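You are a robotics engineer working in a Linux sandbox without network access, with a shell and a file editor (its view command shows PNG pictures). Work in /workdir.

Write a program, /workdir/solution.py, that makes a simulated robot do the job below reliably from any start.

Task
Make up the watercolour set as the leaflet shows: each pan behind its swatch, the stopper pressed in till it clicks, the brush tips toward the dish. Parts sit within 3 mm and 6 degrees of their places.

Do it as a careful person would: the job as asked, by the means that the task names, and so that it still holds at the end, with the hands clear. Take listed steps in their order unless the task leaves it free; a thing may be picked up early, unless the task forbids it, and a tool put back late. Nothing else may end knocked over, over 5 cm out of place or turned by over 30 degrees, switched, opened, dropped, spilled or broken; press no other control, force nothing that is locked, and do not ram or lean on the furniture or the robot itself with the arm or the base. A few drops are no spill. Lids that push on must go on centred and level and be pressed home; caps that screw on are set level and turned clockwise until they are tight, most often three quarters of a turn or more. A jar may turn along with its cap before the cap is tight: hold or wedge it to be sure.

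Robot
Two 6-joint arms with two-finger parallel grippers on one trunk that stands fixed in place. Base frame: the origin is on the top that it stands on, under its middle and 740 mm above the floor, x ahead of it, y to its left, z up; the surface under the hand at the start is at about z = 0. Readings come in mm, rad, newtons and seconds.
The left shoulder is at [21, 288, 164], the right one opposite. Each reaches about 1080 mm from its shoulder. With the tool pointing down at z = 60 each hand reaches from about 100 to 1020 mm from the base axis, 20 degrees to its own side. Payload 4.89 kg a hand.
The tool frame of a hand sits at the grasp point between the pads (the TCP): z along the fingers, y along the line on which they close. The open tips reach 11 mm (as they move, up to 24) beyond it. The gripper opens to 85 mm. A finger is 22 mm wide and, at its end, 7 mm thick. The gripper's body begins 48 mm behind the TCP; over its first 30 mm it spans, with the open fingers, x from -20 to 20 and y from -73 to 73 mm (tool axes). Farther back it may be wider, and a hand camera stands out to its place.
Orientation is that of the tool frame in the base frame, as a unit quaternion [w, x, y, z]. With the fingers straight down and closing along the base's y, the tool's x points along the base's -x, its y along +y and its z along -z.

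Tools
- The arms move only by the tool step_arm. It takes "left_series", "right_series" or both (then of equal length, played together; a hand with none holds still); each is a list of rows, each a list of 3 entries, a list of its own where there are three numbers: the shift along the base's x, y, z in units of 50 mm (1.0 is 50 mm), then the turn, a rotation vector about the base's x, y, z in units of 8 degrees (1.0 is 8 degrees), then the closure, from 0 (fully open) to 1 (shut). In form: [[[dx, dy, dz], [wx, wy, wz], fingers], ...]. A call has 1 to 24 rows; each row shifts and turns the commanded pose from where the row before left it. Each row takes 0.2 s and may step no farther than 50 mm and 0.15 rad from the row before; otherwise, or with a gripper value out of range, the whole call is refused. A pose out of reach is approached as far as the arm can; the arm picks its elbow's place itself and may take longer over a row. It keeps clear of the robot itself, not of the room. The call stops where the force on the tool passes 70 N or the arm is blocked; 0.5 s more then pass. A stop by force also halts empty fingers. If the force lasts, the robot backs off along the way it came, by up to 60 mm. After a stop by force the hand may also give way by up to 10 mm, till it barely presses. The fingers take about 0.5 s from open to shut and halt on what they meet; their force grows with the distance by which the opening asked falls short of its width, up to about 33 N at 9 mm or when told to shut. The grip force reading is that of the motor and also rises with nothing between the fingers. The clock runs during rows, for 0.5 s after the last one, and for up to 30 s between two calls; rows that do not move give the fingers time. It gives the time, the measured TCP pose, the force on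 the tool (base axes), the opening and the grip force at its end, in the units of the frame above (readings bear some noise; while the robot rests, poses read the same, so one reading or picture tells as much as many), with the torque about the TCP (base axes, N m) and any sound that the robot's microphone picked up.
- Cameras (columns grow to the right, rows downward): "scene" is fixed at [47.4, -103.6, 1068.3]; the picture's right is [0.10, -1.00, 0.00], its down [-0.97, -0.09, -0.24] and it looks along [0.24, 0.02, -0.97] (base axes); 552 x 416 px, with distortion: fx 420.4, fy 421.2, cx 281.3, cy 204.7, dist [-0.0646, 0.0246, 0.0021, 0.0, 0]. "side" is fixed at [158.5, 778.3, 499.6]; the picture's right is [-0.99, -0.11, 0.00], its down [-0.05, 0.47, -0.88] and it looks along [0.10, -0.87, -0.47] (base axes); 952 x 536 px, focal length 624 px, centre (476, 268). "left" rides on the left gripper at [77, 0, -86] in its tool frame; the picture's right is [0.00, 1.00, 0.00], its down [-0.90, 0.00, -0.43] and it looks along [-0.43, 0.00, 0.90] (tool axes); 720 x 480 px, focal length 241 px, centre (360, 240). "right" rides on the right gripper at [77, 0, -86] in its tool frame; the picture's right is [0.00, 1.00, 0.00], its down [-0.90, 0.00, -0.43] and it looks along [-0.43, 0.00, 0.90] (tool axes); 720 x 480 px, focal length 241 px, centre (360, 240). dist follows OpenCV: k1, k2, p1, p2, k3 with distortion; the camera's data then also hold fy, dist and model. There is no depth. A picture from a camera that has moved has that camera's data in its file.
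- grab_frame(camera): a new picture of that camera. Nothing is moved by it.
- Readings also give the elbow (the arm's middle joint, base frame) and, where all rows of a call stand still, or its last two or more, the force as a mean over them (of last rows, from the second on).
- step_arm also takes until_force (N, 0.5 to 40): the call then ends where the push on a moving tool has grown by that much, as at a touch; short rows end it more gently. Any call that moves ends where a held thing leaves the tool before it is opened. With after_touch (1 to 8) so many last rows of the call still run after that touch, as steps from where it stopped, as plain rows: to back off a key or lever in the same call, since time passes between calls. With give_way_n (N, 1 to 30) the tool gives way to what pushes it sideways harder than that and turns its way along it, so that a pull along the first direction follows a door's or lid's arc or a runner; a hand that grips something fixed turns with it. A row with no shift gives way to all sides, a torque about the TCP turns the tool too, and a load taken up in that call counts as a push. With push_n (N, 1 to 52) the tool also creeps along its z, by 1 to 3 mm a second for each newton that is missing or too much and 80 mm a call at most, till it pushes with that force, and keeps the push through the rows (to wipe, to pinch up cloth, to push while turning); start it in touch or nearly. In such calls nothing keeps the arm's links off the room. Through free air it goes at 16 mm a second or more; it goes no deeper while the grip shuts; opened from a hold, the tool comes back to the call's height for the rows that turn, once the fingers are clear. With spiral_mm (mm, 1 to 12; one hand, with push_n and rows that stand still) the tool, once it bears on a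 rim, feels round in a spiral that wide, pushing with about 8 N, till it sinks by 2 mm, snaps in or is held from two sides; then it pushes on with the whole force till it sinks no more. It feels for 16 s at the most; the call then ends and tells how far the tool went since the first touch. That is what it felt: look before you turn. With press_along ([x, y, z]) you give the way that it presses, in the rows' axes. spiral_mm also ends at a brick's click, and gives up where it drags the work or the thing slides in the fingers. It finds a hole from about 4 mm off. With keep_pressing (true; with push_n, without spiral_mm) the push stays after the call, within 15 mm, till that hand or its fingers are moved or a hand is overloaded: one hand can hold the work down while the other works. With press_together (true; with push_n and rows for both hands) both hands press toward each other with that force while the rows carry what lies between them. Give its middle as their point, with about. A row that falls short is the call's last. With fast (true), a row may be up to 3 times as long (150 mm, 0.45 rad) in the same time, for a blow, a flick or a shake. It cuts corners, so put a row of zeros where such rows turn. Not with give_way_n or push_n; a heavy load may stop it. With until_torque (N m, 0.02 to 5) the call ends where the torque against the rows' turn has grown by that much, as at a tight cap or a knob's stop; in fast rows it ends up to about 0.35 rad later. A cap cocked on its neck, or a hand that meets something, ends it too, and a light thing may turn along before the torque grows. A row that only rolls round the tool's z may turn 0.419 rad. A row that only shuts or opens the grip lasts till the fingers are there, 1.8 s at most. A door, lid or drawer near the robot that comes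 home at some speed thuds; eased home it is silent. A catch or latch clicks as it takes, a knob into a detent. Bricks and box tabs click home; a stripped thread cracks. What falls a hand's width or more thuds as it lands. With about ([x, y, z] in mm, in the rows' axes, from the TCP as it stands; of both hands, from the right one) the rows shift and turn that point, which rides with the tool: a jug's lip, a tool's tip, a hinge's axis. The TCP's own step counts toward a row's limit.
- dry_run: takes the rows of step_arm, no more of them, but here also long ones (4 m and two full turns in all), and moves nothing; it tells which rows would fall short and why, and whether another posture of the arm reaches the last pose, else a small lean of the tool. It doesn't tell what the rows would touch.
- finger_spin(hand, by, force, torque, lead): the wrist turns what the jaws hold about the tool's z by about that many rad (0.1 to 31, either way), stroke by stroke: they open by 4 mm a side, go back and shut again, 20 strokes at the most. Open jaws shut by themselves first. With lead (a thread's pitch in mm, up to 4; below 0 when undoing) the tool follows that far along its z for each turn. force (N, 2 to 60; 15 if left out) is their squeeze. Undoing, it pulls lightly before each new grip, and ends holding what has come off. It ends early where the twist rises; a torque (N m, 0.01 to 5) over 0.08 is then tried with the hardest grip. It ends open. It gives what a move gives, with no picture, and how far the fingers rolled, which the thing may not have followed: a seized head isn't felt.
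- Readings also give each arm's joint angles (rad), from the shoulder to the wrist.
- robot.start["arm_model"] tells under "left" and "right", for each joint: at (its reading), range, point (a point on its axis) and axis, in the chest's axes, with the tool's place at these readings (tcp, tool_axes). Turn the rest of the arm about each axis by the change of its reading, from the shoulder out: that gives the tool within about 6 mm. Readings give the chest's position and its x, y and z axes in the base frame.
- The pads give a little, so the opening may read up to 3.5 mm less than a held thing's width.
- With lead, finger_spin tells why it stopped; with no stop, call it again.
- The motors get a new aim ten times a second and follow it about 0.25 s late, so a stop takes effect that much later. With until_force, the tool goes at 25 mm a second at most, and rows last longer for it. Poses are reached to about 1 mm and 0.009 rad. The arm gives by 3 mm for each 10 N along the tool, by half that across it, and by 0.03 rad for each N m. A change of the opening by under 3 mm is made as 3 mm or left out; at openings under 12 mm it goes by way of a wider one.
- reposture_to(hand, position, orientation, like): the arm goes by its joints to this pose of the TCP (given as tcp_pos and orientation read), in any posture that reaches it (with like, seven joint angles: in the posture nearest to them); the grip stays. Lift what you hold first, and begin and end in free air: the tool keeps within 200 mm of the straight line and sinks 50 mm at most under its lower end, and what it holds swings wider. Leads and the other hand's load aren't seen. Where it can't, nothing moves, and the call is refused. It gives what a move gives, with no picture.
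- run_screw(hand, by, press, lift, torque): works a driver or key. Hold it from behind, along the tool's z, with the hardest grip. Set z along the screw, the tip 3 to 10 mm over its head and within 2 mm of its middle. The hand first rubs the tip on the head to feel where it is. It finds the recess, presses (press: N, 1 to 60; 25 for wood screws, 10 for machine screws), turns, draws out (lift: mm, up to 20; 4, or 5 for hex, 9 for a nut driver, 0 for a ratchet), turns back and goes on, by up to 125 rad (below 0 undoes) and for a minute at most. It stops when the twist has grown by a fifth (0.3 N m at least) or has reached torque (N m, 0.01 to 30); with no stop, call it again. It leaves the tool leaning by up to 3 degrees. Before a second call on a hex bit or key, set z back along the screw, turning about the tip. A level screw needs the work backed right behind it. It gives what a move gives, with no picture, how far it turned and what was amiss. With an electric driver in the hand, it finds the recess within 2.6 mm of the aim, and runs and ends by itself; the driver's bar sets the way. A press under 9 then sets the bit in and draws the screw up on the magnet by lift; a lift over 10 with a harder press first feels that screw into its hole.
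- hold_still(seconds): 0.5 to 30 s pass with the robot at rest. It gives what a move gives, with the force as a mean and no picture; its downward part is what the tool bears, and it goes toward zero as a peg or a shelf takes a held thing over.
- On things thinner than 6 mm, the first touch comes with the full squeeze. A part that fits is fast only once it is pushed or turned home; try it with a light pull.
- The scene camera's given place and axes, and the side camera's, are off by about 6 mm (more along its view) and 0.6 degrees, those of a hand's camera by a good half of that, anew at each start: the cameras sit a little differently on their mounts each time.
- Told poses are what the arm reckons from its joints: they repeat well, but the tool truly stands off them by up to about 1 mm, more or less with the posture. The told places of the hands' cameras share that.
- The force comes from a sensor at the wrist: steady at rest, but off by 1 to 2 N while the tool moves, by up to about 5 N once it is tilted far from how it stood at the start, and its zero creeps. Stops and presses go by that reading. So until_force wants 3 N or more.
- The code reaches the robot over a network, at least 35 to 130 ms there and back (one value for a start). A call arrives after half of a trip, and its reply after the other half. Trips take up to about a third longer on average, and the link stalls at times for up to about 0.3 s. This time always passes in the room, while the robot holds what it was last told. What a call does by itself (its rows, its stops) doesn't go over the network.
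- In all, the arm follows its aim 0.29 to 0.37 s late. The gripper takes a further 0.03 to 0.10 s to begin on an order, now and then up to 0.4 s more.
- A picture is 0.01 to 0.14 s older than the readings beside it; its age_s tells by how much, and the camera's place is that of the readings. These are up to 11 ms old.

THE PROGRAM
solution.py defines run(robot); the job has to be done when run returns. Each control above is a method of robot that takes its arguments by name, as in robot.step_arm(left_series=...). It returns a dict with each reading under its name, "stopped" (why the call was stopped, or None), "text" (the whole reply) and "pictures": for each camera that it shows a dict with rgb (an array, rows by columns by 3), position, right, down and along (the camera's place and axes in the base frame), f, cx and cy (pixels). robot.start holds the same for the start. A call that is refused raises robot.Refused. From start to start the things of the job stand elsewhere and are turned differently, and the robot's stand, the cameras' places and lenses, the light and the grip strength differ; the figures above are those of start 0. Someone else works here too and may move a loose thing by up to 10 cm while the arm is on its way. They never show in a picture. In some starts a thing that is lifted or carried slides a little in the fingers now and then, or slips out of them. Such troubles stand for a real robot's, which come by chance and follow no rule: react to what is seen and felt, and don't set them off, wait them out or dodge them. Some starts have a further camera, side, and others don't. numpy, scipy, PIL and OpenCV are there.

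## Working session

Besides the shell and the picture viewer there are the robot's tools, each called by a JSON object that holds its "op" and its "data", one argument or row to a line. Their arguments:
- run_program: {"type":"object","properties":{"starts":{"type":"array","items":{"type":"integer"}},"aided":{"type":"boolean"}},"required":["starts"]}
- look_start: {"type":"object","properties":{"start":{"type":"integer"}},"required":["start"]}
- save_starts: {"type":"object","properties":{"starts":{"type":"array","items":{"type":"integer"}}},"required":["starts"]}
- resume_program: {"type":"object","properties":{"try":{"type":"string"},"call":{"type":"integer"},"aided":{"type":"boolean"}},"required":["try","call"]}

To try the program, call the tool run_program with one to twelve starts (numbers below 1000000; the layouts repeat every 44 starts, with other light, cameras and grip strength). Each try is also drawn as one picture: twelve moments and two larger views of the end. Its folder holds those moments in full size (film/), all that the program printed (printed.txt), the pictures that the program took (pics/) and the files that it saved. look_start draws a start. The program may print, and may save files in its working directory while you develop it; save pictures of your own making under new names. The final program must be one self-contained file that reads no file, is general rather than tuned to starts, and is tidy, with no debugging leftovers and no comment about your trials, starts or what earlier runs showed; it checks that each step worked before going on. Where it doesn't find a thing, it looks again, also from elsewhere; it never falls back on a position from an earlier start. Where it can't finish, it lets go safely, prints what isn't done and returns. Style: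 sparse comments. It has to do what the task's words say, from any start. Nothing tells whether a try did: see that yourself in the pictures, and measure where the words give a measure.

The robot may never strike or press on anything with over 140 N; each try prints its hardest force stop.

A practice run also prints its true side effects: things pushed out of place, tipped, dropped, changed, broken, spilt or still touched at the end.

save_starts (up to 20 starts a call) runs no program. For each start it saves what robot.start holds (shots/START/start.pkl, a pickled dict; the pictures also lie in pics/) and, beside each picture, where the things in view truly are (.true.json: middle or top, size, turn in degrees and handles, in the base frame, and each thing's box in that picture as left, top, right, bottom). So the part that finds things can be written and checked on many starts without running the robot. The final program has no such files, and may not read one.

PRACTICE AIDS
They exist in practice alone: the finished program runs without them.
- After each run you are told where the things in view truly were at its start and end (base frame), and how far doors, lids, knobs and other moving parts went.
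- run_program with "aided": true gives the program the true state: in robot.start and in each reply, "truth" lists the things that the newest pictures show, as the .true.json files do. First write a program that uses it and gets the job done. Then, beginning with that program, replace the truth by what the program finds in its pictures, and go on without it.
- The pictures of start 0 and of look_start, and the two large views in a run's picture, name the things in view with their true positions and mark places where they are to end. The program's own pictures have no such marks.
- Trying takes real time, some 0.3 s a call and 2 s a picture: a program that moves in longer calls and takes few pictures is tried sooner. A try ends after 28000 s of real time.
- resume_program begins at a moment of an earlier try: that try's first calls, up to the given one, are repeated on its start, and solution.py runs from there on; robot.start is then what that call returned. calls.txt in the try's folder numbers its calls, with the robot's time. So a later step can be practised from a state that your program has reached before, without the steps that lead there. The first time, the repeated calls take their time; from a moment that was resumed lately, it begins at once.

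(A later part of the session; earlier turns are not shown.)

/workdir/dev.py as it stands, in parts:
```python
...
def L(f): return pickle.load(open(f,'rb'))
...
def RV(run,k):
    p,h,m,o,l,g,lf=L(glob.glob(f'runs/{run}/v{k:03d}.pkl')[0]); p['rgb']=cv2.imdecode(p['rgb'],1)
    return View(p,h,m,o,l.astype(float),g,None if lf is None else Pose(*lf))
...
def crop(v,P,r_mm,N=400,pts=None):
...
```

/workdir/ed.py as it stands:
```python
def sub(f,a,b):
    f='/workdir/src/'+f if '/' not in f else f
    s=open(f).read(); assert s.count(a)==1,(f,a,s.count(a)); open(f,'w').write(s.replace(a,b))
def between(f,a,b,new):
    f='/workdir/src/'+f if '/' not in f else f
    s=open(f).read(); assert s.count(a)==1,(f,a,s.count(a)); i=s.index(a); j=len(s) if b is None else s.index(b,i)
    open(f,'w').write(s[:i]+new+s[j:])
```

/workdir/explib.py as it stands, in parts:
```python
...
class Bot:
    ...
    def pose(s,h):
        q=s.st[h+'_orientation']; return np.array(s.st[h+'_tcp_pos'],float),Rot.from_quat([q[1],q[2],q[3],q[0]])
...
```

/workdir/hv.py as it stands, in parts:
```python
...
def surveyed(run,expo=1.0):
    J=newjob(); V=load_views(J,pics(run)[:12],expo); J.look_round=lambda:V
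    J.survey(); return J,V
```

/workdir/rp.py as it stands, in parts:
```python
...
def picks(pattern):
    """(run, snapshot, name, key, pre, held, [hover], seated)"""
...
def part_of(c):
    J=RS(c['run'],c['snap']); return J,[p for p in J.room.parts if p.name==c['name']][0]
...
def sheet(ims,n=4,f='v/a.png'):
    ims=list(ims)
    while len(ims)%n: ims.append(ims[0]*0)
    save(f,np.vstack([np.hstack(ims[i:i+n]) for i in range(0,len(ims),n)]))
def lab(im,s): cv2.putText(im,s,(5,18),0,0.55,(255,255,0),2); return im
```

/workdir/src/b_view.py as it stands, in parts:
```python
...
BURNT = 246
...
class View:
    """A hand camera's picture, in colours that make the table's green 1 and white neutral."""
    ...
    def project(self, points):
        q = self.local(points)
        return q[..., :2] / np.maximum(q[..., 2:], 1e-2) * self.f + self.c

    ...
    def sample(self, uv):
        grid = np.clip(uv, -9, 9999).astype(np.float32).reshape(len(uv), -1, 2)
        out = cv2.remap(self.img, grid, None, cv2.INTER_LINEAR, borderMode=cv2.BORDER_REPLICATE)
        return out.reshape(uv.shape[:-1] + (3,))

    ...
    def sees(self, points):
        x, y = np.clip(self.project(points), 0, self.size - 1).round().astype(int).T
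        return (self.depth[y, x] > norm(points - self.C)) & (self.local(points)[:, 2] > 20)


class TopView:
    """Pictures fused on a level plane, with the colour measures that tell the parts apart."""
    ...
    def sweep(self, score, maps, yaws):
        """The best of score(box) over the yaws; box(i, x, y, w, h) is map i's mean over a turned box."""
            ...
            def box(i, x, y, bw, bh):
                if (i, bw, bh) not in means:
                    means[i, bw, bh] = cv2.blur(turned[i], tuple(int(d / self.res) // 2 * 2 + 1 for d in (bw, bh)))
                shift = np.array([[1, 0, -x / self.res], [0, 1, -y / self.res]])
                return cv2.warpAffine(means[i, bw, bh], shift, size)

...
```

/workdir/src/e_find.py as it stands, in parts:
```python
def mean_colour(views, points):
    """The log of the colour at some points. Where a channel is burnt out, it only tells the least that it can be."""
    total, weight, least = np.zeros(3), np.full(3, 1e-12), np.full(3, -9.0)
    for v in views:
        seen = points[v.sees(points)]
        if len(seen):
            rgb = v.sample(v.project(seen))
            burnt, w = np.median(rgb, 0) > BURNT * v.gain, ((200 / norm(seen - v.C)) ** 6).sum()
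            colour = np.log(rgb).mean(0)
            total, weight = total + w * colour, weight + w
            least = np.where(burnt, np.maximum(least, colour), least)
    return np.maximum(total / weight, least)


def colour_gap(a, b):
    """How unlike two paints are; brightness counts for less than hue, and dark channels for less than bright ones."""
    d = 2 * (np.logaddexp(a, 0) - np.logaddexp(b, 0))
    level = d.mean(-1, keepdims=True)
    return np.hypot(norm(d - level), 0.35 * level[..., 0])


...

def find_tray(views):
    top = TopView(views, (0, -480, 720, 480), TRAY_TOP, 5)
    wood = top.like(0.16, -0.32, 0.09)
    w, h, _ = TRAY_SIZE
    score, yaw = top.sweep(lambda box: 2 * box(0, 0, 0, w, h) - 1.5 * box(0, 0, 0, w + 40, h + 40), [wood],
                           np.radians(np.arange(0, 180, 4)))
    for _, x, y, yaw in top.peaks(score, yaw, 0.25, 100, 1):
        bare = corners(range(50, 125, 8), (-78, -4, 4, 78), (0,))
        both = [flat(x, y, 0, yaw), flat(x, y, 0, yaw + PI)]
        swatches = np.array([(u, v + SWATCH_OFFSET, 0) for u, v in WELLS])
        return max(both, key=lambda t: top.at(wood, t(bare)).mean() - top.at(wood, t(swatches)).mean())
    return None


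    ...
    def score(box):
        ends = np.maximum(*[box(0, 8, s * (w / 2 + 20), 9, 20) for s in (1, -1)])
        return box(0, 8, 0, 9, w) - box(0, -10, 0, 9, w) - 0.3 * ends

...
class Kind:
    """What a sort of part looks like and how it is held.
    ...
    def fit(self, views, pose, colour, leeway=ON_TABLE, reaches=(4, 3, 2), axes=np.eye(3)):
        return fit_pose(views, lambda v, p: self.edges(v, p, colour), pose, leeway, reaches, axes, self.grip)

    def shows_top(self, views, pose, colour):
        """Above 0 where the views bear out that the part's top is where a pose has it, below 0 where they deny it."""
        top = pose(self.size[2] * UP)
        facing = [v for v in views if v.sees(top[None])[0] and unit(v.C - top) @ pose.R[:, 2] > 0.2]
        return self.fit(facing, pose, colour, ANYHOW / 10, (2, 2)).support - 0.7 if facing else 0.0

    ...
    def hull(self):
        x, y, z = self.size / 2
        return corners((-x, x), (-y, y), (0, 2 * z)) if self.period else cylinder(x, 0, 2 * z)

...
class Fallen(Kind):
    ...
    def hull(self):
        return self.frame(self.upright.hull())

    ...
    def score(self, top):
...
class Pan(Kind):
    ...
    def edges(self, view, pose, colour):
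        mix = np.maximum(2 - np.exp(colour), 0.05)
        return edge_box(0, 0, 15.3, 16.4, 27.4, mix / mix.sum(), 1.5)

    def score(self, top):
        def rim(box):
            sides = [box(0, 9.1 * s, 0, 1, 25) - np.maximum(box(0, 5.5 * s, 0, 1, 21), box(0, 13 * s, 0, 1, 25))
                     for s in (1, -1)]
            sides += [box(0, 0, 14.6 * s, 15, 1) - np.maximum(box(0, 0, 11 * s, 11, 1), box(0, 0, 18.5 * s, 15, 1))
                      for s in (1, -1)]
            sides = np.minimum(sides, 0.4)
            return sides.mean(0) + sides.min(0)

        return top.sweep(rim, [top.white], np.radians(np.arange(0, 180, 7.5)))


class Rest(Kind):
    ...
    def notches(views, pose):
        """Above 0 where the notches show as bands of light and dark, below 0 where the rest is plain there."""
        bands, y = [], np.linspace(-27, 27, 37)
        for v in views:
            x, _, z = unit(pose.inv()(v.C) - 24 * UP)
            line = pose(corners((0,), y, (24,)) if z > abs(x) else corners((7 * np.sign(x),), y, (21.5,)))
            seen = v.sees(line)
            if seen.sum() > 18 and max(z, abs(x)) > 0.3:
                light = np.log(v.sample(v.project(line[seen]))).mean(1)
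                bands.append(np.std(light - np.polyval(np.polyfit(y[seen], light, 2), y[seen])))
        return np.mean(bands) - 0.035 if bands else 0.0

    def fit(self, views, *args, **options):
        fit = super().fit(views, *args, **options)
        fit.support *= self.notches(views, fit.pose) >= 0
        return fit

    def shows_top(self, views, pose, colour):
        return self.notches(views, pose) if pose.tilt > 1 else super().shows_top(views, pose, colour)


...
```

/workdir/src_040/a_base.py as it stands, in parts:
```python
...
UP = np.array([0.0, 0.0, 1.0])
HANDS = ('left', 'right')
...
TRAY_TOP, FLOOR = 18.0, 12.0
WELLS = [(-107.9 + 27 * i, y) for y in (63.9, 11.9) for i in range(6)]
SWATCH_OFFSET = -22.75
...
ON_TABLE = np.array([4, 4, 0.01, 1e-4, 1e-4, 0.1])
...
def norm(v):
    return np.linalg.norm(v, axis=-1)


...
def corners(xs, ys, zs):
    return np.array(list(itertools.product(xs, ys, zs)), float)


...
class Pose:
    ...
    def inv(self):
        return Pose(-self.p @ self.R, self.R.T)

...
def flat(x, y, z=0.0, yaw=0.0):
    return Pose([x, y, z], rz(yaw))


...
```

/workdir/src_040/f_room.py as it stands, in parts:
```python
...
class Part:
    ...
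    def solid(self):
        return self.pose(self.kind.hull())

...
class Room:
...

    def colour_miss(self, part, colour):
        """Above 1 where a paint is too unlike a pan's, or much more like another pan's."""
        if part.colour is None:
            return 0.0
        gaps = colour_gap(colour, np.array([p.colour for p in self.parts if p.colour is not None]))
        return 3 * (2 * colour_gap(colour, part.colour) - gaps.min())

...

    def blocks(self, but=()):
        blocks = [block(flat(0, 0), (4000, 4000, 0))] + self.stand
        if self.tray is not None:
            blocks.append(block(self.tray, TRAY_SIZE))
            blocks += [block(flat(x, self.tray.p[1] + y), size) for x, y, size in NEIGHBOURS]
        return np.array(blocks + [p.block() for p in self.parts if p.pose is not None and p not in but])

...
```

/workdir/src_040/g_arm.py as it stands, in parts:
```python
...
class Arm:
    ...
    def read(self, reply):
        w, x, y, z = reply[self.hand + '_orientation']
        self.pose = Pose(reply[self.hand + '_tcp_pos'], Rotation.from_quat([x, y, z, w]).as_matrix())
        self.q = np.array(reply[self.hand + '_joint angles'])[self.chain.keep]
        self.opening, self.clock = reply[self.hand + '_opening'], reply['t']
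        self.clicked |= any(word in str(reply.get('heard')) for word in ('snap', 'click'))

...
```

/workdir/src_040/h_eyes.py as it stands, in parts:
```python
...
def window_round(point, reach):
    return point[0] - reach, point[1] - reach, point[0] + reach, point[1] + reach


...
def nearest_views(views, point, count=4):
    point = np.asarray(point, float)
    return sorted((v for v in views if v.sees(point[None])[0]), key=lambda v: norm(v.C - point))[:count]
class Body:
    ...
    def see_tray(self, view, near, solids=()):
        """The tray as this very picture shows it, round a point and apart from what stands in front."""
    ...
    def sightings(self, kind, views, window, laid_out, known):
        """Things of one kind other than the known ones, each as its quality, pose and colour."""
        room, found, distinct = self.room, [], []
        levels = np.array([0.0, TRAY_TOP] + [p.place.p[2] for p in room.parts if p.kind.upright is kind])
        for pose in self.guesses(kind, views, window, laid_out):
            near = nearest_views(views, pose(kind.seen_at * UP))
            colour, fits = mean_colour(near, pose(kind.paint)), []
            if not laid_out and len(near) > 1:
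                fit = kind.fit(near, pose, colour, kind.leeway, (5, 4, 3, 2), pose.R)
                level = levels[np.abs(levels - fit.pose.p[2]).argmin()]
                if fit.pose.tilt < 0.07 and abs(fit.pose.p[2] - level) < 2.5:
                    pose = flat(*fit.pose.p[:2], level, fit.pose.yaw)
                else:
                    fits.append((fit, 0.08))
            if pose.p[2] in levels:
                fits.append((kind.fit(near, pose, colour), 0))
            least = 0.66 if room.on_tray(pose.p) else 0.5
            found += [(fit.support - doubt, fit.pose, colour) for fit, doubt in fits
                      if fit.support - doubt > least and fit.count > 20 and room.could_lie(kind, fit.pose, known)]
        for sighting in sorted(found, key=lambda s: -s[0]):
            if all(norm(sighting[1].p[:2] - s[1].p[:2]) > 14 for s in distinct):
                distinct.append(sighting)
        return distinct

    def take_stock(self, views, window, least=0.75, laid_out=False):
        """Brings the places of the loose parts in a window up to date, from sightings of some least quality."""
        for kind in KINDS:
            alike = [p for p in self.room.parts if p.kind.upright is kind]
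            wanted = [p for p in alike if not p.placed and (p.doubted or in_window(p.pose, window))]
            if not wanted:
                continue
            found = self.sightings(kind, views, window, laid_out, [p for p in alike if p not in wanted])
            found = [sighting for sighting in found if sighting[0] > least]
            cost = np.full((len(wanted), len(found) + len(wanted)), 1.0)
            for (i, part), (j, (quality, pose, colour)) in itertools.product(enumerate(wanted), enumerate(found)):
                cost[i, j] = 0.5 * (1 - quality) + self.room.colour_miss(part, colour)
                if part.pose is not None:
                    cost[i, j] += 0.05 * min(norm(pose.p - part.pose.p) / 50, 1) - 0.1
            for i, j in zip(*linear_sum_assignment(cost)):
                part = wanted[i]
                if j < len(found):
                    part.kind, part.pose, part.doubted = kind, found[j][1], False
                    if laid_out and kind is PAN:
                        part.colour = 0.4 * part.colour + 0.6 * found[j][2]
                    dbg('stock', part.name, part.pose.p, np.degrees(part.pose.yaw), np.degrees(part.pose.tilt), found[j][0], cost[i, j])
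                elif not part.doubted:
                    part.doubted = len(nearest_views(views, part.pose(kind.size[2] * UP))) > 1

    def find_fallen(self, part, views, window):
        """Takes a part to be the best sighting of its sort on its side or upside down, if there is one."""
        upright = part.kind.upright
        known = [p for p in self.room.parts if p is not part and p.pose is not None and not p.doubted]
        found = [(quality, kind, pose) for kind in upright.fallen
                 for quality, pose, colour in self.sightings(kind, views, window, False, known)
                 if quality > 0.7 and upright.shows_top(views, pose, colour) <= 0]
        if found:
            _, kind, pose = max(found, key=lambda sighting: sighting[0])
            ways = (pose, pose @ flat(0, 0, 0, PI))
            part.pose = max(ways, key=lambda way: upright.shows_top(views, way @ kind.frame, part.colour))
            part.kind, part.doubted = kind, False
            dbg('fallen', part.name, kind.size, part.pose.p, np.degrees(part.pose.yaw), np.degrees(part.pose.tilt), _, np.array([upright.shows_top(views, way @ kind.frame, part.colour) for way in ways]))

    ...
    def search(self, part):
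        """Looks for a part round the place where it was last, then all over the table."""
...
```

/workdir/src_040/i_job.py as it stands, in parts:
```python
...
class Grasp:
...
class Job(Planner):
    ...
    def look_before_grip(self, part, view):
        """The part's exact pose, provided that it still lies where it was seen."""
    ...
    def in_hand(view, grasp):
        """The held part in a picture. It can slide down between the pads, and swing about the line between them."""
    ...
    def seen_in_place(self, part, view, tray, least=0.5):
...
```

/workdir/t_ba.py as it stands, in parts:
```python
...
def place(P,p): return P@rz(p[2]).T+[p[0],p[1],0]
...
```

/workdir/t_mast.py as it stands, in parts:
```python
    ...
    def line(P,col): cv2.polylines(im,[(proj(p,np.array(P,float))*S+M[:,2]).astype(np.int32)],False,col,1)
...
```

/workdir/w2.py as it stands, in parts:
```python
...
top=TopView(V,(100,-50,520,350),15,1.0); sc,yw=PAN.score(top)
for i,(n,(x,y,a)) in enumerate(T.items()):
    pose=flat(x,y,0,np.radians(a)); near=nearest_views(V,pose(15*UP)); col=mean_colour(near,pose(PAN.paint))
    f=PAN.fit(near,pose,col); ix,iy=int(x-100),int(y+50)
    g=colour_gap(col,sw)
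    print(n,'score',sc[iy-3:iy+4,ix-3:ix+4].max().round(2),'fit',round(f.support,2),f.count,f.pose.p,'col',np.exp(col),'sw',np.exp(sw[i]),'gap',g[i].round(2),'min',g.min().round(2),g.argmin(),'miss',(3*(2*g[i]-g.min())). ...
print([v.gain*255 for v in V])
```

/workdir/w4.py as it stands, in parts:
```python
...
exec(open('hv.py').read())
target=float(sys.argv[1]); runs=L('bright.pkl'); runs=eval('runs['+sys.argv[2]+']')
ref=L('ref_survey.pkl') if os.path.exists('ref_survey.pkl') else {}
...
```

```bash
cd /workdir && grep -n "mean_colour\|colour_gap\|colour_miss\|has_colour\|, colour)\? in \|colour = \|colour, " src/*.py | grep -v "def edges\|def fit" | cut -c1-170; python - <<'E'
from ed import *
between('e_find.py','def mean_colour','def find_tray','''class Paint:
    """The log of the colour at some points. A channel that is burnt out may be brighter than it reads."""

    def __init__(self, views, points):
        total, weight, least = np.zeros((2, 3)), 1e-12, np.full(3, -9.0)
        for v in views:
            seen = points[v.sees(points)]
            if len(seen):
                rgb = v.sample(v.project(seen))
                colour, burnt = np.log(rgb).mean(0), np.median(rgb, 0) > BURNT * v.gain
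                w = ((200 / norm(seen - v.C)) ** 6).sum() * 0.1 ** burnt.sum()
                total, weight = total + w * np.array([colour, burnt]), weight + w
                least = np.where(burnt, np.maximum(least, colour), least)
        self.colour, self.burnt = np.maximum(total[0] / weight, least), total[1] > weight / 2

    def toward(self, colours):
        return np.where(self.burnt, np.maximum(self.colour, colours), self.colour)

    def gaps(self, colours):
        """How unlike it some colours are; brightness counts for less than hue, and dark channels less than bright."""
        d = 2 * (np.logaddexp(self.toward(colours), 0) - np.logaddexp(colours, 0))
        d = np.where(self.burnt, np.maximum(d, d.mean(-1, keepdims=True)), d)
        level = d.mean(-1, keepdims=True)
        return np.hypot(norm(d - level), 0.35 * level[..., 0])


def swatch_colours(views, tray):
    patches = [corners((x - 5, x, x + 5), y + SWATCH_OFFSET + np.array([-1, 1]), (TRAY_TOP,)) for x, y in WELLS]
    return [Paint(views, tray(patch)).colour for patch in patches]


''')
between('f_room.py','    def colour_miss','    def blocks','''    def colour_miss(self, part, paint):
        """Above 1 where a paint is too unlike a pan's, or much more like another pan's."""
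        if part.colour is None:
            return 0.0
        gaps = paint.gaps(np.array([p.colour for p in self.parts if p.colour is not None]))
        return 3 * (2 * paint.gaps(part.colour) - gaps.min())

    def has_colour(self, part, view, pose):
        return part.fallen or self.colour_miss(part, Paint([view], pose(PAN.paint))) < 1

''')
sub('h_eyes.py','each as its quality, pose and colour.','each as its quality, pose and paint.')
sub('h_eyes.py',"colour, fits = mean_colour(near, pose(kind.paint)), []","paint, fits = Paint(near, pose(kind.paint)), []")
sub('h_eyes.py',"kind.fit(near, pose, colour, kind.leeway,","kind.fit(near, pose, paint.colour, kind.leeway,")
sub('h_eyes.py',"kind.fit(near, pose, colour), 0","kind.fit(near, pose, paint.colour), 0")
sub('h_eyes.py',"fit.pose, colour) for fit, doubt","fit.pose, paint) for fit, doubt")
sub('h_eyes.py',"(j, (quality, pose, colour)) in","(j, (quality, pose, paint)) in")
sub('h_eyes.py',"colour_miss(part, colour)","colour_miss(part, paint)")
sub('h_eyes.py',"0.6 * found[j][2]","0.6 * found[j][2].toward(part.colour)")
sub('h_eyes.py',"for quality, pose, colour in self.sightings","for quality, pose, paint in self.sightings")
sub('h_eyes.py',"upright.shows_top(views, pose, colour) <= 0","upright.shows_top(views, pose, paint.colour) <= 0")
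sub('e_find.py',"""            sides = [box(0, 9.1 * s, 0, 1, 25) - np.maximum(box(0, 5.5 * s, 0, 1, 21), box(0, 13 * s, 0, 1, 25))
                     for s in (1, -1)]
            sides += [box(0, 0, 14.6 * s, 15, 1) - np.maximum(box(0, 0, 11 * s, 11, 1), box(0, 0, 18.5 * s, 15, 1))
""","""            sides = [box(0, 9.1 * s, 0, 1, 25) - np.maximum(box(1, 5.5 * s, 0, 1, 21), box(0, 13 * s, 0, 1, 25))
                     for s in (1, -1)]
            sides += [box(0, 0, 14.6 * s, 15, 1) - np.maximum(box(1, 0, 11 * s, 11, 1), box(0, 0, 18.5 * s, 15, 1))
""")
sub('e_find.py',"""        return top.sweep(rim, [top.white], np.radians(np.arange(0, 180, 7.5)))""",
"""        # Pale paint in strong light comes close to the white of the rim, so it is taken as darker than it looks.
        inside = np.minimum(top.white, 0.3 * top.white)
        return top.sweep(rim, [top.white, inside], np.radians(np.arange(0, 180, 7.5)))""")
s=open('w2.py').read()
s=s.replace("col=mean_colour(near,pose(PAN.paint))","pt=Paint(near,pose(PAN.paint)); col=pt.colour").replace("g=colour_gap(col,sw)","g=pt.gaps(np.array(sw))").replace("np.exp(col),","np.exp(col),pt.burnt*1,")
open('w2.py','w').write(s)
E
python w2.py
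```

```text
src/e_find.py:1:def mean_colour(views, points):
src/e_find.py:9:            colour = np.log(rgb).mean(0)
src/e_find.py:10:            total, weight = total + w * colour, weight + w
src/e_find.py:15:def colour_gap(a, b):
src/e_find.py:23:    return np.array([mean_colour(views, tray(corners((x - 5, x, x + 5), y + SWATCH_OFFSET + np.array([-1, 1]),
src/e_find.py:105:        return self.fit(facing, pose, colour, ANYHOW / 10, (2, 2)).support - 0.7 if facing else 0.0
src/f_room.py:83:    def colour_miss(self, part, colour):
src/f_room.py:87:        gaps = colour_gap(colour, np.array([p.colour for p in self.parts if p.colour is not None]))
src/f_room.py:88:        return 3 * (2 * colour_gap(colour, part.colour) - gaps.min())
src/f_room.py:90:    def has_colour(self, part, view, pose):
src/f_room.py:91:        return part.fallen or self.colour_miss(part, mean_colour([view], pose(PAN.paint))) < 1
src/h_eyes.py:132:        for part, colour in zip(room.parts, swatch_colours(views, room.tray)):
src/h_eyes.py:133:            part.colour = colour
src/h_eyes.py:176:            colour, fits = mean_colour(near, pose(kind.paint)), []
src/h_eyes.py:178:                fit = kind.fit(near, pose, colour, kind.leeway, (5, 4, 3, 2), pose.R)
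src/h_eyes.py:205:                cost[i, j] = 0.5 * (1 - quality) + self.room.colour_miss(part, colour)
src/h_eyes.py:213:                        part.colour = 0.4 * part.colour + 0.6 * found[j][2]
src/h_eyes.py:223:                 for quality, pose, colour in self.sightings(kind, views, window, False, known)
src/i_job.py:137:        fit = kind.fit([view], was, part.colour, reaches=(6, 3, 2))
src/i_job.py:141:        if (fit.support < 0.55 or not self.room.has_colour(part, view, fit.pose) or norm(fit.pose.p - was.p) > 5
src/i_job.py:168:        fit = part.kind.fit([view], part.pose, part.colour, leeway, axes=part.pose.R)
src/i_job.py:179:        kind, colour = grasp.part.kind, grasp.part.colour
src/i_job.py:185:            fit = kind.fit([view], guess, colour, leeway, (5, 3, 2), axes)
src/i_job.py:311:                and self.room.has_colour(part, view, fit.pose))
['yellow pan']
yellow score 0.8 fit 0.95 190 [359.62  67.24  -0.  ] col [1.73 1.71 0.63] [1 0 0] sw [2.24 2.24 0.49] gap 0.39 min 0.31 1 miss 1.41
orange score 0.8 fit 0.86 173 [185.33  27.32  -0.  ] col [1.67 1.17 0.66] [1 0 0] sw [2.01 0.96 0.38] gap 0.16 min 0.16 1 miss 0.49
red score 0.74 fit 0.82 155 [420.16 194.16   0.  ] col [1.55 0.52 0.49] [0 0 0] sw [2.   0.41 0.38] gap 0.39 min 0.39 2 miss 1.17
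pink score 0.53 fit 0.92 184 [347.76 266.21   0.  ] col [1.76 1.31 1.52] [1 0 0] sw [2.06 1.06 1.26] gap 0.09 min 0.09 3 miss 0.28
purple score 0.8 fit 0.95 191 [444.65  91.86   0.  ] col [0.88 0.62 1.24] [0 0 0] sw [0.8  0.53 1.18] gap 0.05 min 0.05 4 miss 0.15
blue score 0.5 fit 0.88 170 [177.47 242.18   0.  ] col [0.57 0.86 1.51] [0 0 0] sw [0.39 0.67 1.29] gap 0.09 min 0.09 5 miss 0.26
teal score 0.78 fit 0.91 182 [235.27  86.46   0.  ] col [0.53 1.36 1.4 ] [0 0 0] sw [0.44 1.24 1.27] gap 0.04 min 0.04 6 miss 0.12
green score 0.8 fit 0.83 166 [398.94 149.85  -0.  ] col [0.89 1.31 0.6 ] [0 0 0] sw [0.82 1.23 0.52] gap 0.04 min 0.04 7 miss 0.12
beige score 0.55 fit 0.85 160 [345.22 189.68   0.  ] col [1.61 1.49 1.09] [1 0 0] sw [2.04 1.35 0.88] gap 0.09 min 0.09 8 miss 0.27
brown score 0.8 fit 1.0 200 [429.94 283.8    0.  ] col [0.94 0.69 0.52] [0 0 0] sw [0.91 0.62 0.44] gap 0.06 min 0.06 9 miss 0.19
grey score 0.66 fit 0.95 190 [303.63  73.03   0.  ] col [1.2  1.26 1.33] [0 0 0] sw [1.1  1.16 1.21] gap 0.03 min 0.03 10 miss 0.1
black score 0.75 fit 0.86 173 [266.95 134.71  -0.  ] col [0.56 0.57 0.59] [0 0 0] sw [0.4  0.4  0.41] gap 0.08 min 0.08 11 miss 0.24
[array([1.28, 1.46, 1.64], dtype=float32), array([1.27, 1.45, 1.63], dtype=float32), array([1.61, 1.84, 2.07], dtype=float32), array([1.7 , 1.94, 2.18], dtype=float32), array([1.64, 1.88, 2.11], dtype=float32), array([1.42, 1.63, 1.83], dtype=float32), array([1.91, 2.11, 2.35], dtype=float32), array([2.02, 2.25, 2.5 ], dtype=float32), array([1.79, 1.98, 2.21], dtype=float32), array([1.63, 1.81, 2.01], dtype=float32), array([1.56, 1.73, 1.92], dtype=float32), array([1.67, 1.85, 2.06], dtype=float32)]
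```

```bash
cd /workdir && python - <<'E'
from ed import *
between('e_find.py','        total, weight, least = np.zeros((2, 3))','    def toward','''        total, weight = np.zeros((2, 3)), 1e-12
        for v in views:
            seen = points[v.sees(points)]
            if len(seen):
                rgb = v.sample(v.project(seen))
                burnt = np.median(rgb, 0) > BURNT * v.gain
                w = ((200 / norm(seen - v.C)) ** 6).sum() * 0.1 ** burnt.sum()
                total, weight = total + w * np.array([np.log(rgb).mean(0), burnt]), weight + w
        self.colour, self.burnt = total[0] / weight, total[1] > 0.3 * weight

''')
E
python w2.py | cut -c1-200 | head -13
export OMP_NUM_THREADS=1 OPENBLAS_NUM_THREADS=1
time (python w4.py 1.25 ':16' > o1.txt & SRC=src_040 python w4.py 1.25 ':16' > o2.txt; wait); cat o1.txt o2.txt
```

```text
[]
yellow score 0.8 fit 0.94 189 [359.62  67.24  -0.  ] col [1.71 1.71 0.63] [1 0 0] sw [1.63 1.61 0.49] gap 0.09 min 0.09 0 miss 0.26
orange score 0.8 fit 0.86 173 [185.32  27.32  -0.  ] col [1.56 1.17 0.66] [1 0 0] sw [1.59 0.96 0.38] gap 0.16 min 0.16 1 miss 0.49
red score 0.74 fit 0.82 155 [420.16 194.16   0.  ] col [1.43 0.52 0.49] [1 0 0] sw [1.35 0.41 0.38] gap 0.06 min 0.06 2 miss 0.17
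pink score 0.53 fit 0.92 184 [347.76 266.2    0.  ] col [1.53 1.31 1.52] [1 0 0] sw [1.54 1.06 1.26] gap 0.09 min 0.09 3 miss 0.28
purple score 0.8 fit 0.95 191 [444.65  91.86   0.  ] col [0.88 0.62 1.24] [0 0 0] sw [0.8  0.53 1.18] gap 0.05 min 0.05 4 miss 0.15
blue score 0.5 fit 0.88 170 [177.47 242.18   0.  ] col [0.57 0.86 1.51] [0 0 0] sw [0.39 0.67 1.29] gap 0.09 min 0.09 5 miss 0.26
teal score 0.78 fit 0.91 182 [235.27  86.46   0.  ] col [0.53 1.36 1.4 ] [0 0 0] sw [0.44 1.24 1.27] gap 0.04 min 0.04 6 miss 0.12
green score 0.8 fit 0.83 166 [398.94 149.85  -0.  ] col [0.89 1.31 0.6 ] [0 0 0] sw [0.82 1.23 0.52] gap 0.04 min 0.04 7 miss 0.12
beige score 0.55 fit 0.85 160 [345.22 189.69   0.  ] col [1.51 1.49 1.09] [1 0 0] sw [1.55 1.35 0.88] gap 0.09 min 0.09 8 miss 0.27
brown score 0.8 fit 1.0 200 [429.94 283.8    0.  ] col [0.94 0.69 0.52] [0 0 0] sw [0.91 0.62 0.44] gap 0.06 min 0.06 9 miss 0.19
grey score 0.66 fit 0.95 190 [303.63  73.03   0.  ] col [1.2  1.26 1.33] [0 0 0] sw [1.1  1.16 1.21] gap 0.03 min 0.03 10 miss 0.1
black score 0.75 fit 0.86 173 [266.95 134.71  -0.  ] col [0.56 0.57 0.59] [0 0 0] sw [0.4  0.4  0.41] gap 0.08 min 0.08 11 miss 0.24
042_start30035 1.02 ['+orange pan[185.  27.]', '+pink pan[348. 266.]', '+grey pan[304.  73.]'] | cost orange pan 0.58 | q pot 0.72
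021_start43 1.04 ['+grey pan[177. 105.]'] | cost red pan 0.28 | q stopper 0.94
023_start4038 1.16 [] | cost red pan 0.32 | q pot 0.9
026_start8109 1.21 [] | cost yellow pan 0.3 | q pot 0.91
042_start30034 1.24 ['+pink pan[298. 304.]'] | cost blue pan 0.2 | q pink pan 0.96
026_start8104 1.28 ['-pink pan'] | cost beige pan 0.59 | q pot 0.86
041_start30028 1.28 ['-right rest'] | cost yellow pan 0.42 | q pink pan 0.53
031_start9010 1.28 [] | cost orange pan 0.19 | q front brush 0.9
025_start8004 1.29 [] | cost orange pan 0.25 | q front brush 0.93
020_start67 1.3 [] | cost pink pan 0.35 | q pink pan 0.62
026_start8101 1.31 ['-pink pan'] | cost blue pan 0.46 | q black pan 0.9
034_start20022 1.31 [] | cost orange pan 0.22 | q pink pan 0.73
021_start42 1.32 ['-left rest', '-right rest'] | cost orange pan 0.29 | q pot 0.79
026_start8108 1.33 [] | cost red pan 0.25 | q dish 0.89
034_start20024 1.33 ['+pink pan[303. 237.]', '-right rest'] | cost pink pan 0.21 | q pink pan 0.87
041_start30021 1.34 [] | cost beige pan 0.22 | q front brush 0.93
bad 8 of 16 mean worst [0.32 0.84]
042_start30035 1.02 ['-orange pan', '-pink pan', '-grey pan'] | cost beige pan 0.63 | q pot 0.71
021_start43 1.04 ['-pink pan', '-grey pan'] | cost beige pan 0.43 | q stopper 0.94
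023_start4038 1.16 [] | cost red pan 0.3 | q grey pan 0.89
026_start8109 1.21 ['-grey pan', '-dish'] | cost red pan 0.37 | q pot 0.92
042_start30034 1.24 ['-pink pan', '-grey pan'] | cost orange pan 0.56 | q front brush 0.98
026_start8104 1.28 ['leaf (array([ 683.55, -427.3 ,    0.  ]), 0.00032215822809871127) (array([501.88,  34.01,   0.04]), 0.0023508412990761764)', '-pink pan', '-right rest'] | cost beige pan 0.42 | q brown pan 0.84
041_start30028 1.28 ['leaf (array([ 684.47, -495.43,   -0.  ]), -0.004175801854560955) (array([496.79, -31.41,   0.06]), 0.009932979182880245)', '-pink pan', '-right rest'] | cost yellow pan 0.6 | q stopper 0.93
031_start9010 1.28 ['-pink pan', '-grey pan'] | cost red pan 0.45 | q front brush 0.9
025_start8004 1.29 ['-pink pan', '-grey pan'] | cost orange pan 0.58 | q front brush 0.92
020_start67 1.3 ['-pink pan', '-grey pan'] | cost red pan 0.38 | q stopper 0.94
026_start8101 1.31 ['-pink pan', '-grey pan'] | cost yellow pan 0.51 | q black pan 0.87
034_start20022 1.31 ['-pink pan', '-grey pan', '-right rest'] | cost orange pan 0.45 | q front brush 0.91
021_start42 1.32 ['leaf None (array([540.43,   0.09,   0.05]), -0.000784639972790319)', '-pink pan', '-grey pan', '-left rest', '-right rest'] | cost orange pan 0.53 | q dish 0.7
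026_start8108 1.33 ['-pink pan', '-grey pan', '-left rest', '-right rest'] | cost red pan 0.3 | q dish 0.81
034_start20024 1.33 ['leaf None (array([540.02,  49.17,   0.06]), 0.06931678658778517)', '-pink pan', '-grey pan', '-right rest'] | cost red pan 0.3 | q front brush 0.88
041_start30021 1.34 ['-pink pan', '-right rest'] | cost red pan 0.43 | q red pan 0.92
bad 15 of 16 mean worst [0.45 0.88]
real	2m31.883s
user	4m54.128s
sys	0m6.131s
```

```bash
cd /workdir && cat > w5.py <<'E'
exec(open('hv.py').read())
ref=L('ref_survey.pkl'); ims=[]
for run,f,name in [('026_start8104',1.28,'pink pan'),('026_start8101',1.31,'pink pan'),('041_start30028',1.28,'right rest'),('021_start42',1.32,'left rest'),('034_start20024',1.33,'right rest')]:
    J0,V0=surveyed(run,1); p=[p for p in J0.room.parts if p.name==name][0]; pose=p.pose; k=p.kind
    J,V=surveyed(run,f); near=nearest_views(V,pose(k.seen_at*UP)); pt=Paint(near,pose(k.paint))
    top=TopView(V,window_round(pose.p,60),k.seen_at,k.res); sc=k.score(top)[0]; n=sc.shape[0]//2
    fit=Kind.fit(k,near,pose,pt.colour)
    print(run,name,'score',sc[n-3:n+4,n-3:n+4].max(),'fit',fit.support,fit.count,np.exp(pt.colour),pt.burnt,'notch',Rest.notches(near,pose),Rest.notches(nearest_views(V0,pose(k.seen_at*UP)),pose),[round(Rest.notches([v],pose),3) for v in near], J.room.colour_miss([q for q in J.room.parts if q.name==name][0],pt))
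    for v in (near*2)[:4]: ims.append(lab(crop(v,pose(k.seen_at*UP),45,280),v.name+' %d'%norm(v.C-pose.p)))
sheet(ims,4)
E
OMP_NUM_THREADS=1 python w5.py
```

```text
026_start8104 pink pan score 0.5228752 fit 0.425 85 [1.53 1.35 1.53] [ True  True  True] notch 0.08712703792285517 0.10299964447998117 [np.float64(0.1), np.float64(0.098), np.float64(0.077), np.float64(0.073)] 0.10890425712222648
026_start8101 pink pan score 0.508249 fit 0.36 72 [1.49 1.24 1.49] [ True False False] notch 0.10601332834335597 0.13475508792518529 [np.float64(0.168), np.float64(0.128), np.float64(0.08), np.float64(0.047)] 0.17422146057841212
041_start30028 right rest score 0.5787171 fit 0.9678571428571429 271 [0.95 0.99 0.91] [False False False] notch -0.0006997696683603907 0.0579089318862155 [np.float64(0.021), np.float64(-0.004), np.float64(-0.004), np.float64(-0.016)] 0.0
021_start42 left rest score 0.5321155 fit 0.9785714285714285 274 [1.23 1.26 1.21] [False False False] notch -0.0033628086174772795 0.05366389964789452 [np.float64(0.006), np.float64(-0.015), np.float64(0.028), np.float64(-0.031)] 0.0
034_start20024 right rest score 0.5312335 fit 0.9153225806451613 227 [0.89 0.9  0.83] [False False False] notch -0.016049574268872074 0.02839286335743821 [np.float64(-0.021), np.float64(-0.029), np.float64(-0.026), np.float64(0.012)] 0.0
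```

View /workdir/v/a.png

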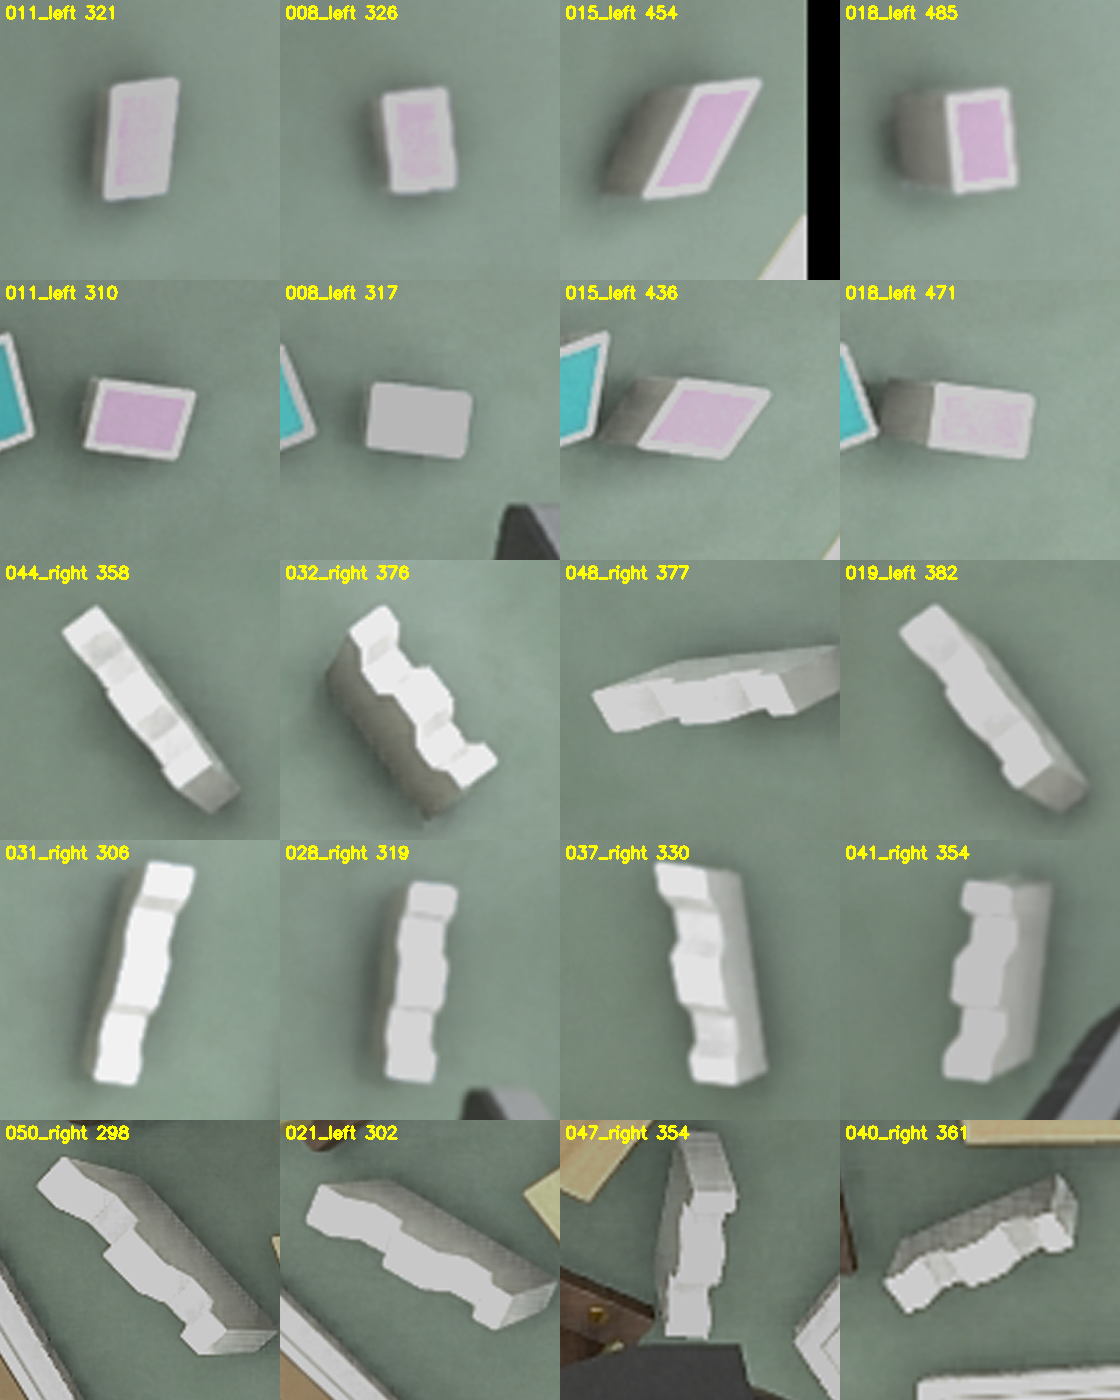

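```bash
cd /workdir && cat > w6.py <<'E'
# close-up checks under forced exposure: python w6.py <target> <run> ...
exec(open('hv.py').read())
target=float(sys.argv[1])
def RVx(run,k,f):
    p,h,m,o,l,g,lf=L(f'runs/{run}/v{k:03d}.pkl'); p['rgb']=np.clip(cv2.imdecode(p['rgb'],1)*f,0,255).astype(np.uint8)
    return View(p,h,m,o,l.astype(float),g/f,None if lf is None else Pose(*lf))
runs=[r for r in L('bright.pkl') if os.path.exists(f'runs/{r}/s000.pkl') and int(r[:3])>=31]; runs=eval('runs['+sys.argv[2]+']')
fails=Counter(); N=Counter(); OUT={}
for run in runs:
    lv=min(L(f'runs/{run}/v{k:03d}.pkl')[5].min()*255 for k in range(12)); f=max(1,lv/target) if target else 1.0
    J0,V0=surveyed(run,f); cols={p.name:p.colour for p in J0.room.parts}
    for c in picks(run):
        J,part=part_of(c)
        if part.fallen or c['pre'] is None or c['held'] is None or c['seated'] is None or not c['hover']: continue
        for p in J.room.parts: p.colour=cols[p.name]
        kind=part.kind; kn=part.name if kind is PAN else type(kind).__name__; N[kn]+=1; log=[]; dbg=lambda *a:log.append(a); res=OUT[run,c['snap']]={'kind':kn}
        def bad(step,*a): fails[kn,step]+=1; print(run,round(float(f),2),part.name,step,*a,flush=True)
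        v=RVx(run,c['pre'],f)
        try: part.pose=J.look_before_grip(part,v); res['pre']=part.pose.p
        except Trouble: bad('pre',c['pre'],log[-1][2:],J.room.has_colour(part,v,part.pose))
        v=RVx(run,c['held'],f); fit=kind.fit([v],part.pose,part.colour,ON_TABLE if part.pose.tilt<0.01 else kind.leeway/4,axes=part.pose.R)
        if fit.support<0.4: bad('held',c['held'],fit.support)
        g=Grasp(part,J.arms[HANDS.index(v.hand)],0,0,0,0,v.tool.inv()@fit.pose,bias=flat(0,0)); g.bias=J.in_hand(v,g).pose.inv()@fit.pose
        v=RVx(run,c['hover'][0],f); fit=J.in_hand(v,g)
        if fit.support<0.45: bad('hand',c['hover'][0],fit.support)
        try:
            goal=J.see_tray(v,J.room.tray(part.place.p),[fit.pose(kind.hull())])@part.place; res['rel']=(goal.inv()@fit.pose).p
        except Trouble: bad('tray',c['hover'][0],log[-1][1:3])
        v=RVx(run,c['seated'],f); part.pose=J.room.tray@part.place
        try:
            tray=J.see_tray(v,part.pose.p,[part.solid()])
            if not J.seen_in_place(part,v,tray): bad('seated',c['seated'],log[-1][2:],J.room.has_colour(part,v,part.pose))
        except Trouble: bad('tray2',c['seated'],log[-1][1:3])
print(sum(N.values()),'picks',dict(fails))
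pickle.dump(OUT,open(f"w6_{os.environ.get('SRC','src')}_{target}.pkl",'wb'))
E
python - <<'E'
from ed import *
sub('e_find.py',"mix = np.maximum(2 - np.exp(colour), 0.05)","mix = np.maximum(min(2, 255 * view.gain.max()) - np.exp(colour), 0.05)")
E
export OMP_NUM_THREADS=1 OPENBLAS_NUM_THREADS=1
time (python w6.py 1.25 ':12' > o1.txt 2>&1 & SRC=src_040 python w6.py 1.25 ':12' > o2.txt 2>&1; wait); cat o1.txt; echo; cat o2.txt
```

```text
Traceback (most recent call last):
  File "/workdir/w6.py", line 10, in <module>
    lv=min(L(f'runs/{run}/v{k:03d}.pkl')[5].min()*255 for k in range(12)); f=max(1,lv/target) if target else 1.0
  File "/workdir/w6.py", line 10, in <genexpr>
    lv=min(L(f'runs/{run}/v{k:03d}.pkl')[5].min()*255 for k in range(12)); f=max(1,lv/target) if target else 1.0
           ^^^^^^^^^^^^^^^^^^^^^^^^^^^^^^^^^^^^
AttributeError: 'NoneType' object has no attribute 'min'

Traceback (most recent call last):
  File "/workdir/w6.py", line 10, in <module>
    lv=min(L(f'runs/{run}/v{k:03d}.pkl')[5].min()*255 for k in range(12)); f=max(1,lv/target) if target else 1.0
  File "/workdir/w6.py", line 10, in <genexpr>
    lv=min(L(f'runs/{run}/v{k:03d}.pkl')[5].min()*255 for k in range(12)); f=max(1,lv/target) if target else 1.0
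           ^^^^^^^^^^^^^^^^^^^^^^^^^^^^^^^^^^^^
AttributeError: 'NoneType' object has no attribute 'min'
real	0m0.313s
user	0m0.530s
sys	0m0.062s
```

```bash
cd /workdir && sed -i "s/lv=min(L(f'runs\/{run}\/v{k:03d}.pkl')\[5\].min()\*255 for k in range(12))/lv=min(RV(run,k).gain.min()*255 for k in range(12))/; s/l.astype(float),g\/f,/l.astype(float),None if g is None else g\/f,/" w6.py
export OMP_NUM_THREADS=1 OPENBLAS_NUM_THREADS=1
time (python w6.py 1.25 ':12' > o1.txt 2>&1 & SRC=src_040 python w6.py 1.25 ':12' > o2.txt 2>&1; wait); cat o1.txt; echo; cat o2.txt
```

```text
031_start9005 1.44 right rest pre 76 (np.float64(0.0), 70, array([ 0.37, -0.33,  0.  ])) True
222 picks {('Rest', 'pre'): 1}

031_start9005 1.44 right rest pre 76 (np.float64(0.0), 70, array([ 0.37, -0.33,  0.  ])) True
222 picks {('Rest', 'pre'): 1}
real	3m10.920s
user	6m8.831s
sys	0m7.440s
```

```bash
cd /workdir && python - <<'E'
from ed import *
sub('e_find.py',"""                light = np.log(v.sample(v.project(line[seen]))).mean(1)
                bands.append(np.std(light - np.polyval(np.polyfit(y[seen], light, 2), y[seen])))
        return np.mean(bands) - 0.035 if bands else 0.0
""","""                rgb = v.sample(v.project(line[seen]))
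                light, grain = np.log(rgb).mean(1), 0.035 - 0.03 * (rgb > BURNT * v.gain).mean()
                bands.append(np.std(light - np.polyval(np.polyfit(y[seen], light, 2), y[seen])) - grain)
        return np.mean(bands) if bands else 0.0
""")
E
grep -l "notches\|shows_top" u*.py; for f in $(grep -l "notches\|shows_top" u*.py | tail -3); do echo "== $f"; cat $f; done; grep -l "^\(\[v[0-9]*\] \)*fallen" runs/*/printed.txt; grep -h "fallen.*rest" runs/*/printed.txt | cut -c1-200
```

```text
u50.py
== u50.py
from u49 import *
for name,v,f in cases():
    print(name,[round(REST.notches([v],f.pose@flat(0,0,0,a)@SIDE.frame)+.045,3) for a in (0,PI)])
rows=[]
for d in sorted(glob.glob('runs/01[69]_*')+glob.glob('runs/020_*')+glob.glob('runs/021_*')):
    run=d[5:]
    if not glob.glob(d+'/s000.pkl'): continue
    J=RS(run,0)
    for k in range(12):
        v=RV(run,k); a=[a for a in J.arms if a.hand==v.hand][0]; v.leaflet=J.room.leaflet; v.set_mount(a.mount)
        for p in J.room.parts:
            if p.kind is REST and p.pose is not None and v.sees(p.pose(np.array([[0,0,22.]])))[0]:
                f=REST.fit([v],p.pose,None)
                n=REST.notches([v],f.pose)
                if n and f.support>.5: rows.append((norm(v.C-p.pose.p),n+.045,unit(v.C-p.pose.p)[2]))
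rows=np.array(rows); pickle.dump(rows,open('/tmp/rows.pkl','wb'))
for a,b in ((0,260),(260,320),(320,380),(380,450),(450,900)):
    r=rows[(rows[:,0]>a)&(rows[:,0]<=b),1]; print(a,b,len(r),np.round(np.percentile(r,[0,2,10,50,90]),3).tolist())
runs/018_start44/printed.txt
runs/018_start53/printed.txt
runs/020_start67/printed.txt
runs/025_start8006/printed.txt
runs/025_start8007/printed.txt
runs/026_start8101/printed.txt
runs/026_start8107/printed.txt
runs/032_start9020/printed.txt
runs/033_start9024/printed.txt
[s28] [v97] [v98] fallen left rest [24. 62. 14.] [ 304.1  -109.91   18.  ] 34.3 0.0 0.88 [ 0.   -0.29]
[s29] [v102] [v103] fallen right rest [24. 62. 14.] [475.51 -13.32  -0.  ] 17.73 0.0 0.85 [ 0.   -0.23]
fallen left rest [24. 62. 14.] [ 307.48 -227.08    0.  ] -103.55 0.0 0.93 [-0.03  0.61]
fallen left rest [24. 62. 14.] [ 516.04 -134.1    -0.  ] -168.21 0.0 0.87 [-0.02  0.54]
[s22] [v87] [v88] [v89] fallen left rest [24. 62. 14.] [237.58  96.68  18.  ] 48.2 0.0 0.9 [ 0.27 -0.03]
[s25] [v94] [v95] [v96] fallen right rest [24. 62. 14.] [221.79 -83.36   0.  ] -158.78 0.0 0.83 [-0.03  0.51]
[v92] [v93] [v94] fallen left rest [24. 62. 14.] [ 312.78 -140.14   18.  ] 11.22 0.0 0.85 [ 0.5  -0.02]
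[v96] [v97] [v98] fallen left rest [24. 62. 14.] [ 312.7  -140.43   18.  ] 11.08 0.0 0.8 [0.45 0.04]
[v100] [v101] [v102] fallen left rest [24. 62. 14.] [ 313.66 -139.03   18.  ] 11.4 0.0 0.8 [0.42 0.02]
[v104] [v105] [v106] fallen left rest [24. 62. 14.] [ 313.51 -138.94   18.  ] 11.31 0.0 0.77 [0.41 0.04]
[v108] [v109] [v110] fallen left rest [24. 62. 14.] [ 313.44 -139.73   18.  ] 11.29 0.0 0.86 [ 0.45 -0.02]
fallen right rest [24. 62. 14.] [ 338.69 -373.48   -0.  ] 80.97 0.0 0.87 [ 0.31 -0.02]
```

```bash
cd /workdir && cat > w7.py <<'E'
exec(open('hv.py').read())
def RVx(run,k,f):
    p,h,m,o,l,g,lf=L(f'runs/{run}/v{k:03d}.pkl'); p['rgb']=np.clip(cv2.imdecode(p['rgb'],1)*f,0,255).astype(np.uint8)
    return View(p,h,m,o,l.astype(float),None if g is None else g/f,None if lf is None else Pose(*lf))
for d in sorted(glob.glob('runs/0[23]*/printed.txt')):
    run=d.split('/')[1]; vs=[]
    for l in open(d):
        vs+=[int(x) for x in re.findall(r'\[v(\d+)\]',l)]
        if m:=re.search(r'fallen \w+ rest \[24. 62. 14.\] \[(.*?)\] (\S+)',l):
            x,y,z=map(float,m[1].split()); yaw=np.radians(float(m[2]))
            pose=flat(x,y,z+14-24,yaw)@flat(-4,0)
            out=[]
            for f in (1,1.15,1.3,1.45,1.6,1.8):
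                V=[RVx(run,k,f) for k in vs[-3:]]; out.append((REST.notches(V,pose),np.mean([(v.sample(v.project(pose([[0,0,24]])))>BURNT*v.gain).mean() for v in V])))
            print(run,' '.join('%.3f(%.1f)'%o for o in out))
E
OMP_NUM_THREADS=1 python w7.py
```

```text
025_start8006 -0.028(0.0) -0.028(0.0) -0.021(0.2) -0.012(0.6) -0.005(0.9) -0.005(1.0)
025_start8007 -0.028(0.0) -0.028(0.0) -0.025(0.1) -0.015(0.4) -0.006(0.8) -0.002(0.9)
026_start8104 -0.007(0.7) -0.005(1.0) -0.005(1.0) -0.005(1.0) -0.005(1.0) -0.005(1.0)
026_start8106 -0.028(0.0) -0.029(0.0) -0.026(0.0) -0.020(0.1) -0.016(0.3) -0.010(0.8)
032_start9020 -0.026(0.0) -0.021(0.0) -0.005(0.8) -0.002(1.0) -0.005(1.0) -0.005(1.0)
032_start9020 0.052(0.0) 0.062(0.3) 0.062(0.7) 0.054(0.7) 0.048(0.7) 0.040(0.7)
032_start9020 0.059(0.0) 0.066(0.4) 0.069(0.7) 0.060(0.7) 0.053(0.7) 0.044(0.7)
032_start9020 0.059(0.0) 0.068(0.4) 0.072(0.7) 0.061(0.7) 0.053(0.7) 0.044(0.7)
032_start9020 -0.027(0.0) -0.027(0.0) -0.017(0.2) -0.006(0.8) -0.002(1.0) -0.005(1.0)
033_start9024 -0.026(0.0) -0.026(0.0) -0.020(0.2) -0.011(0.6) -0.006(0.9) -0.005(1.0)
```

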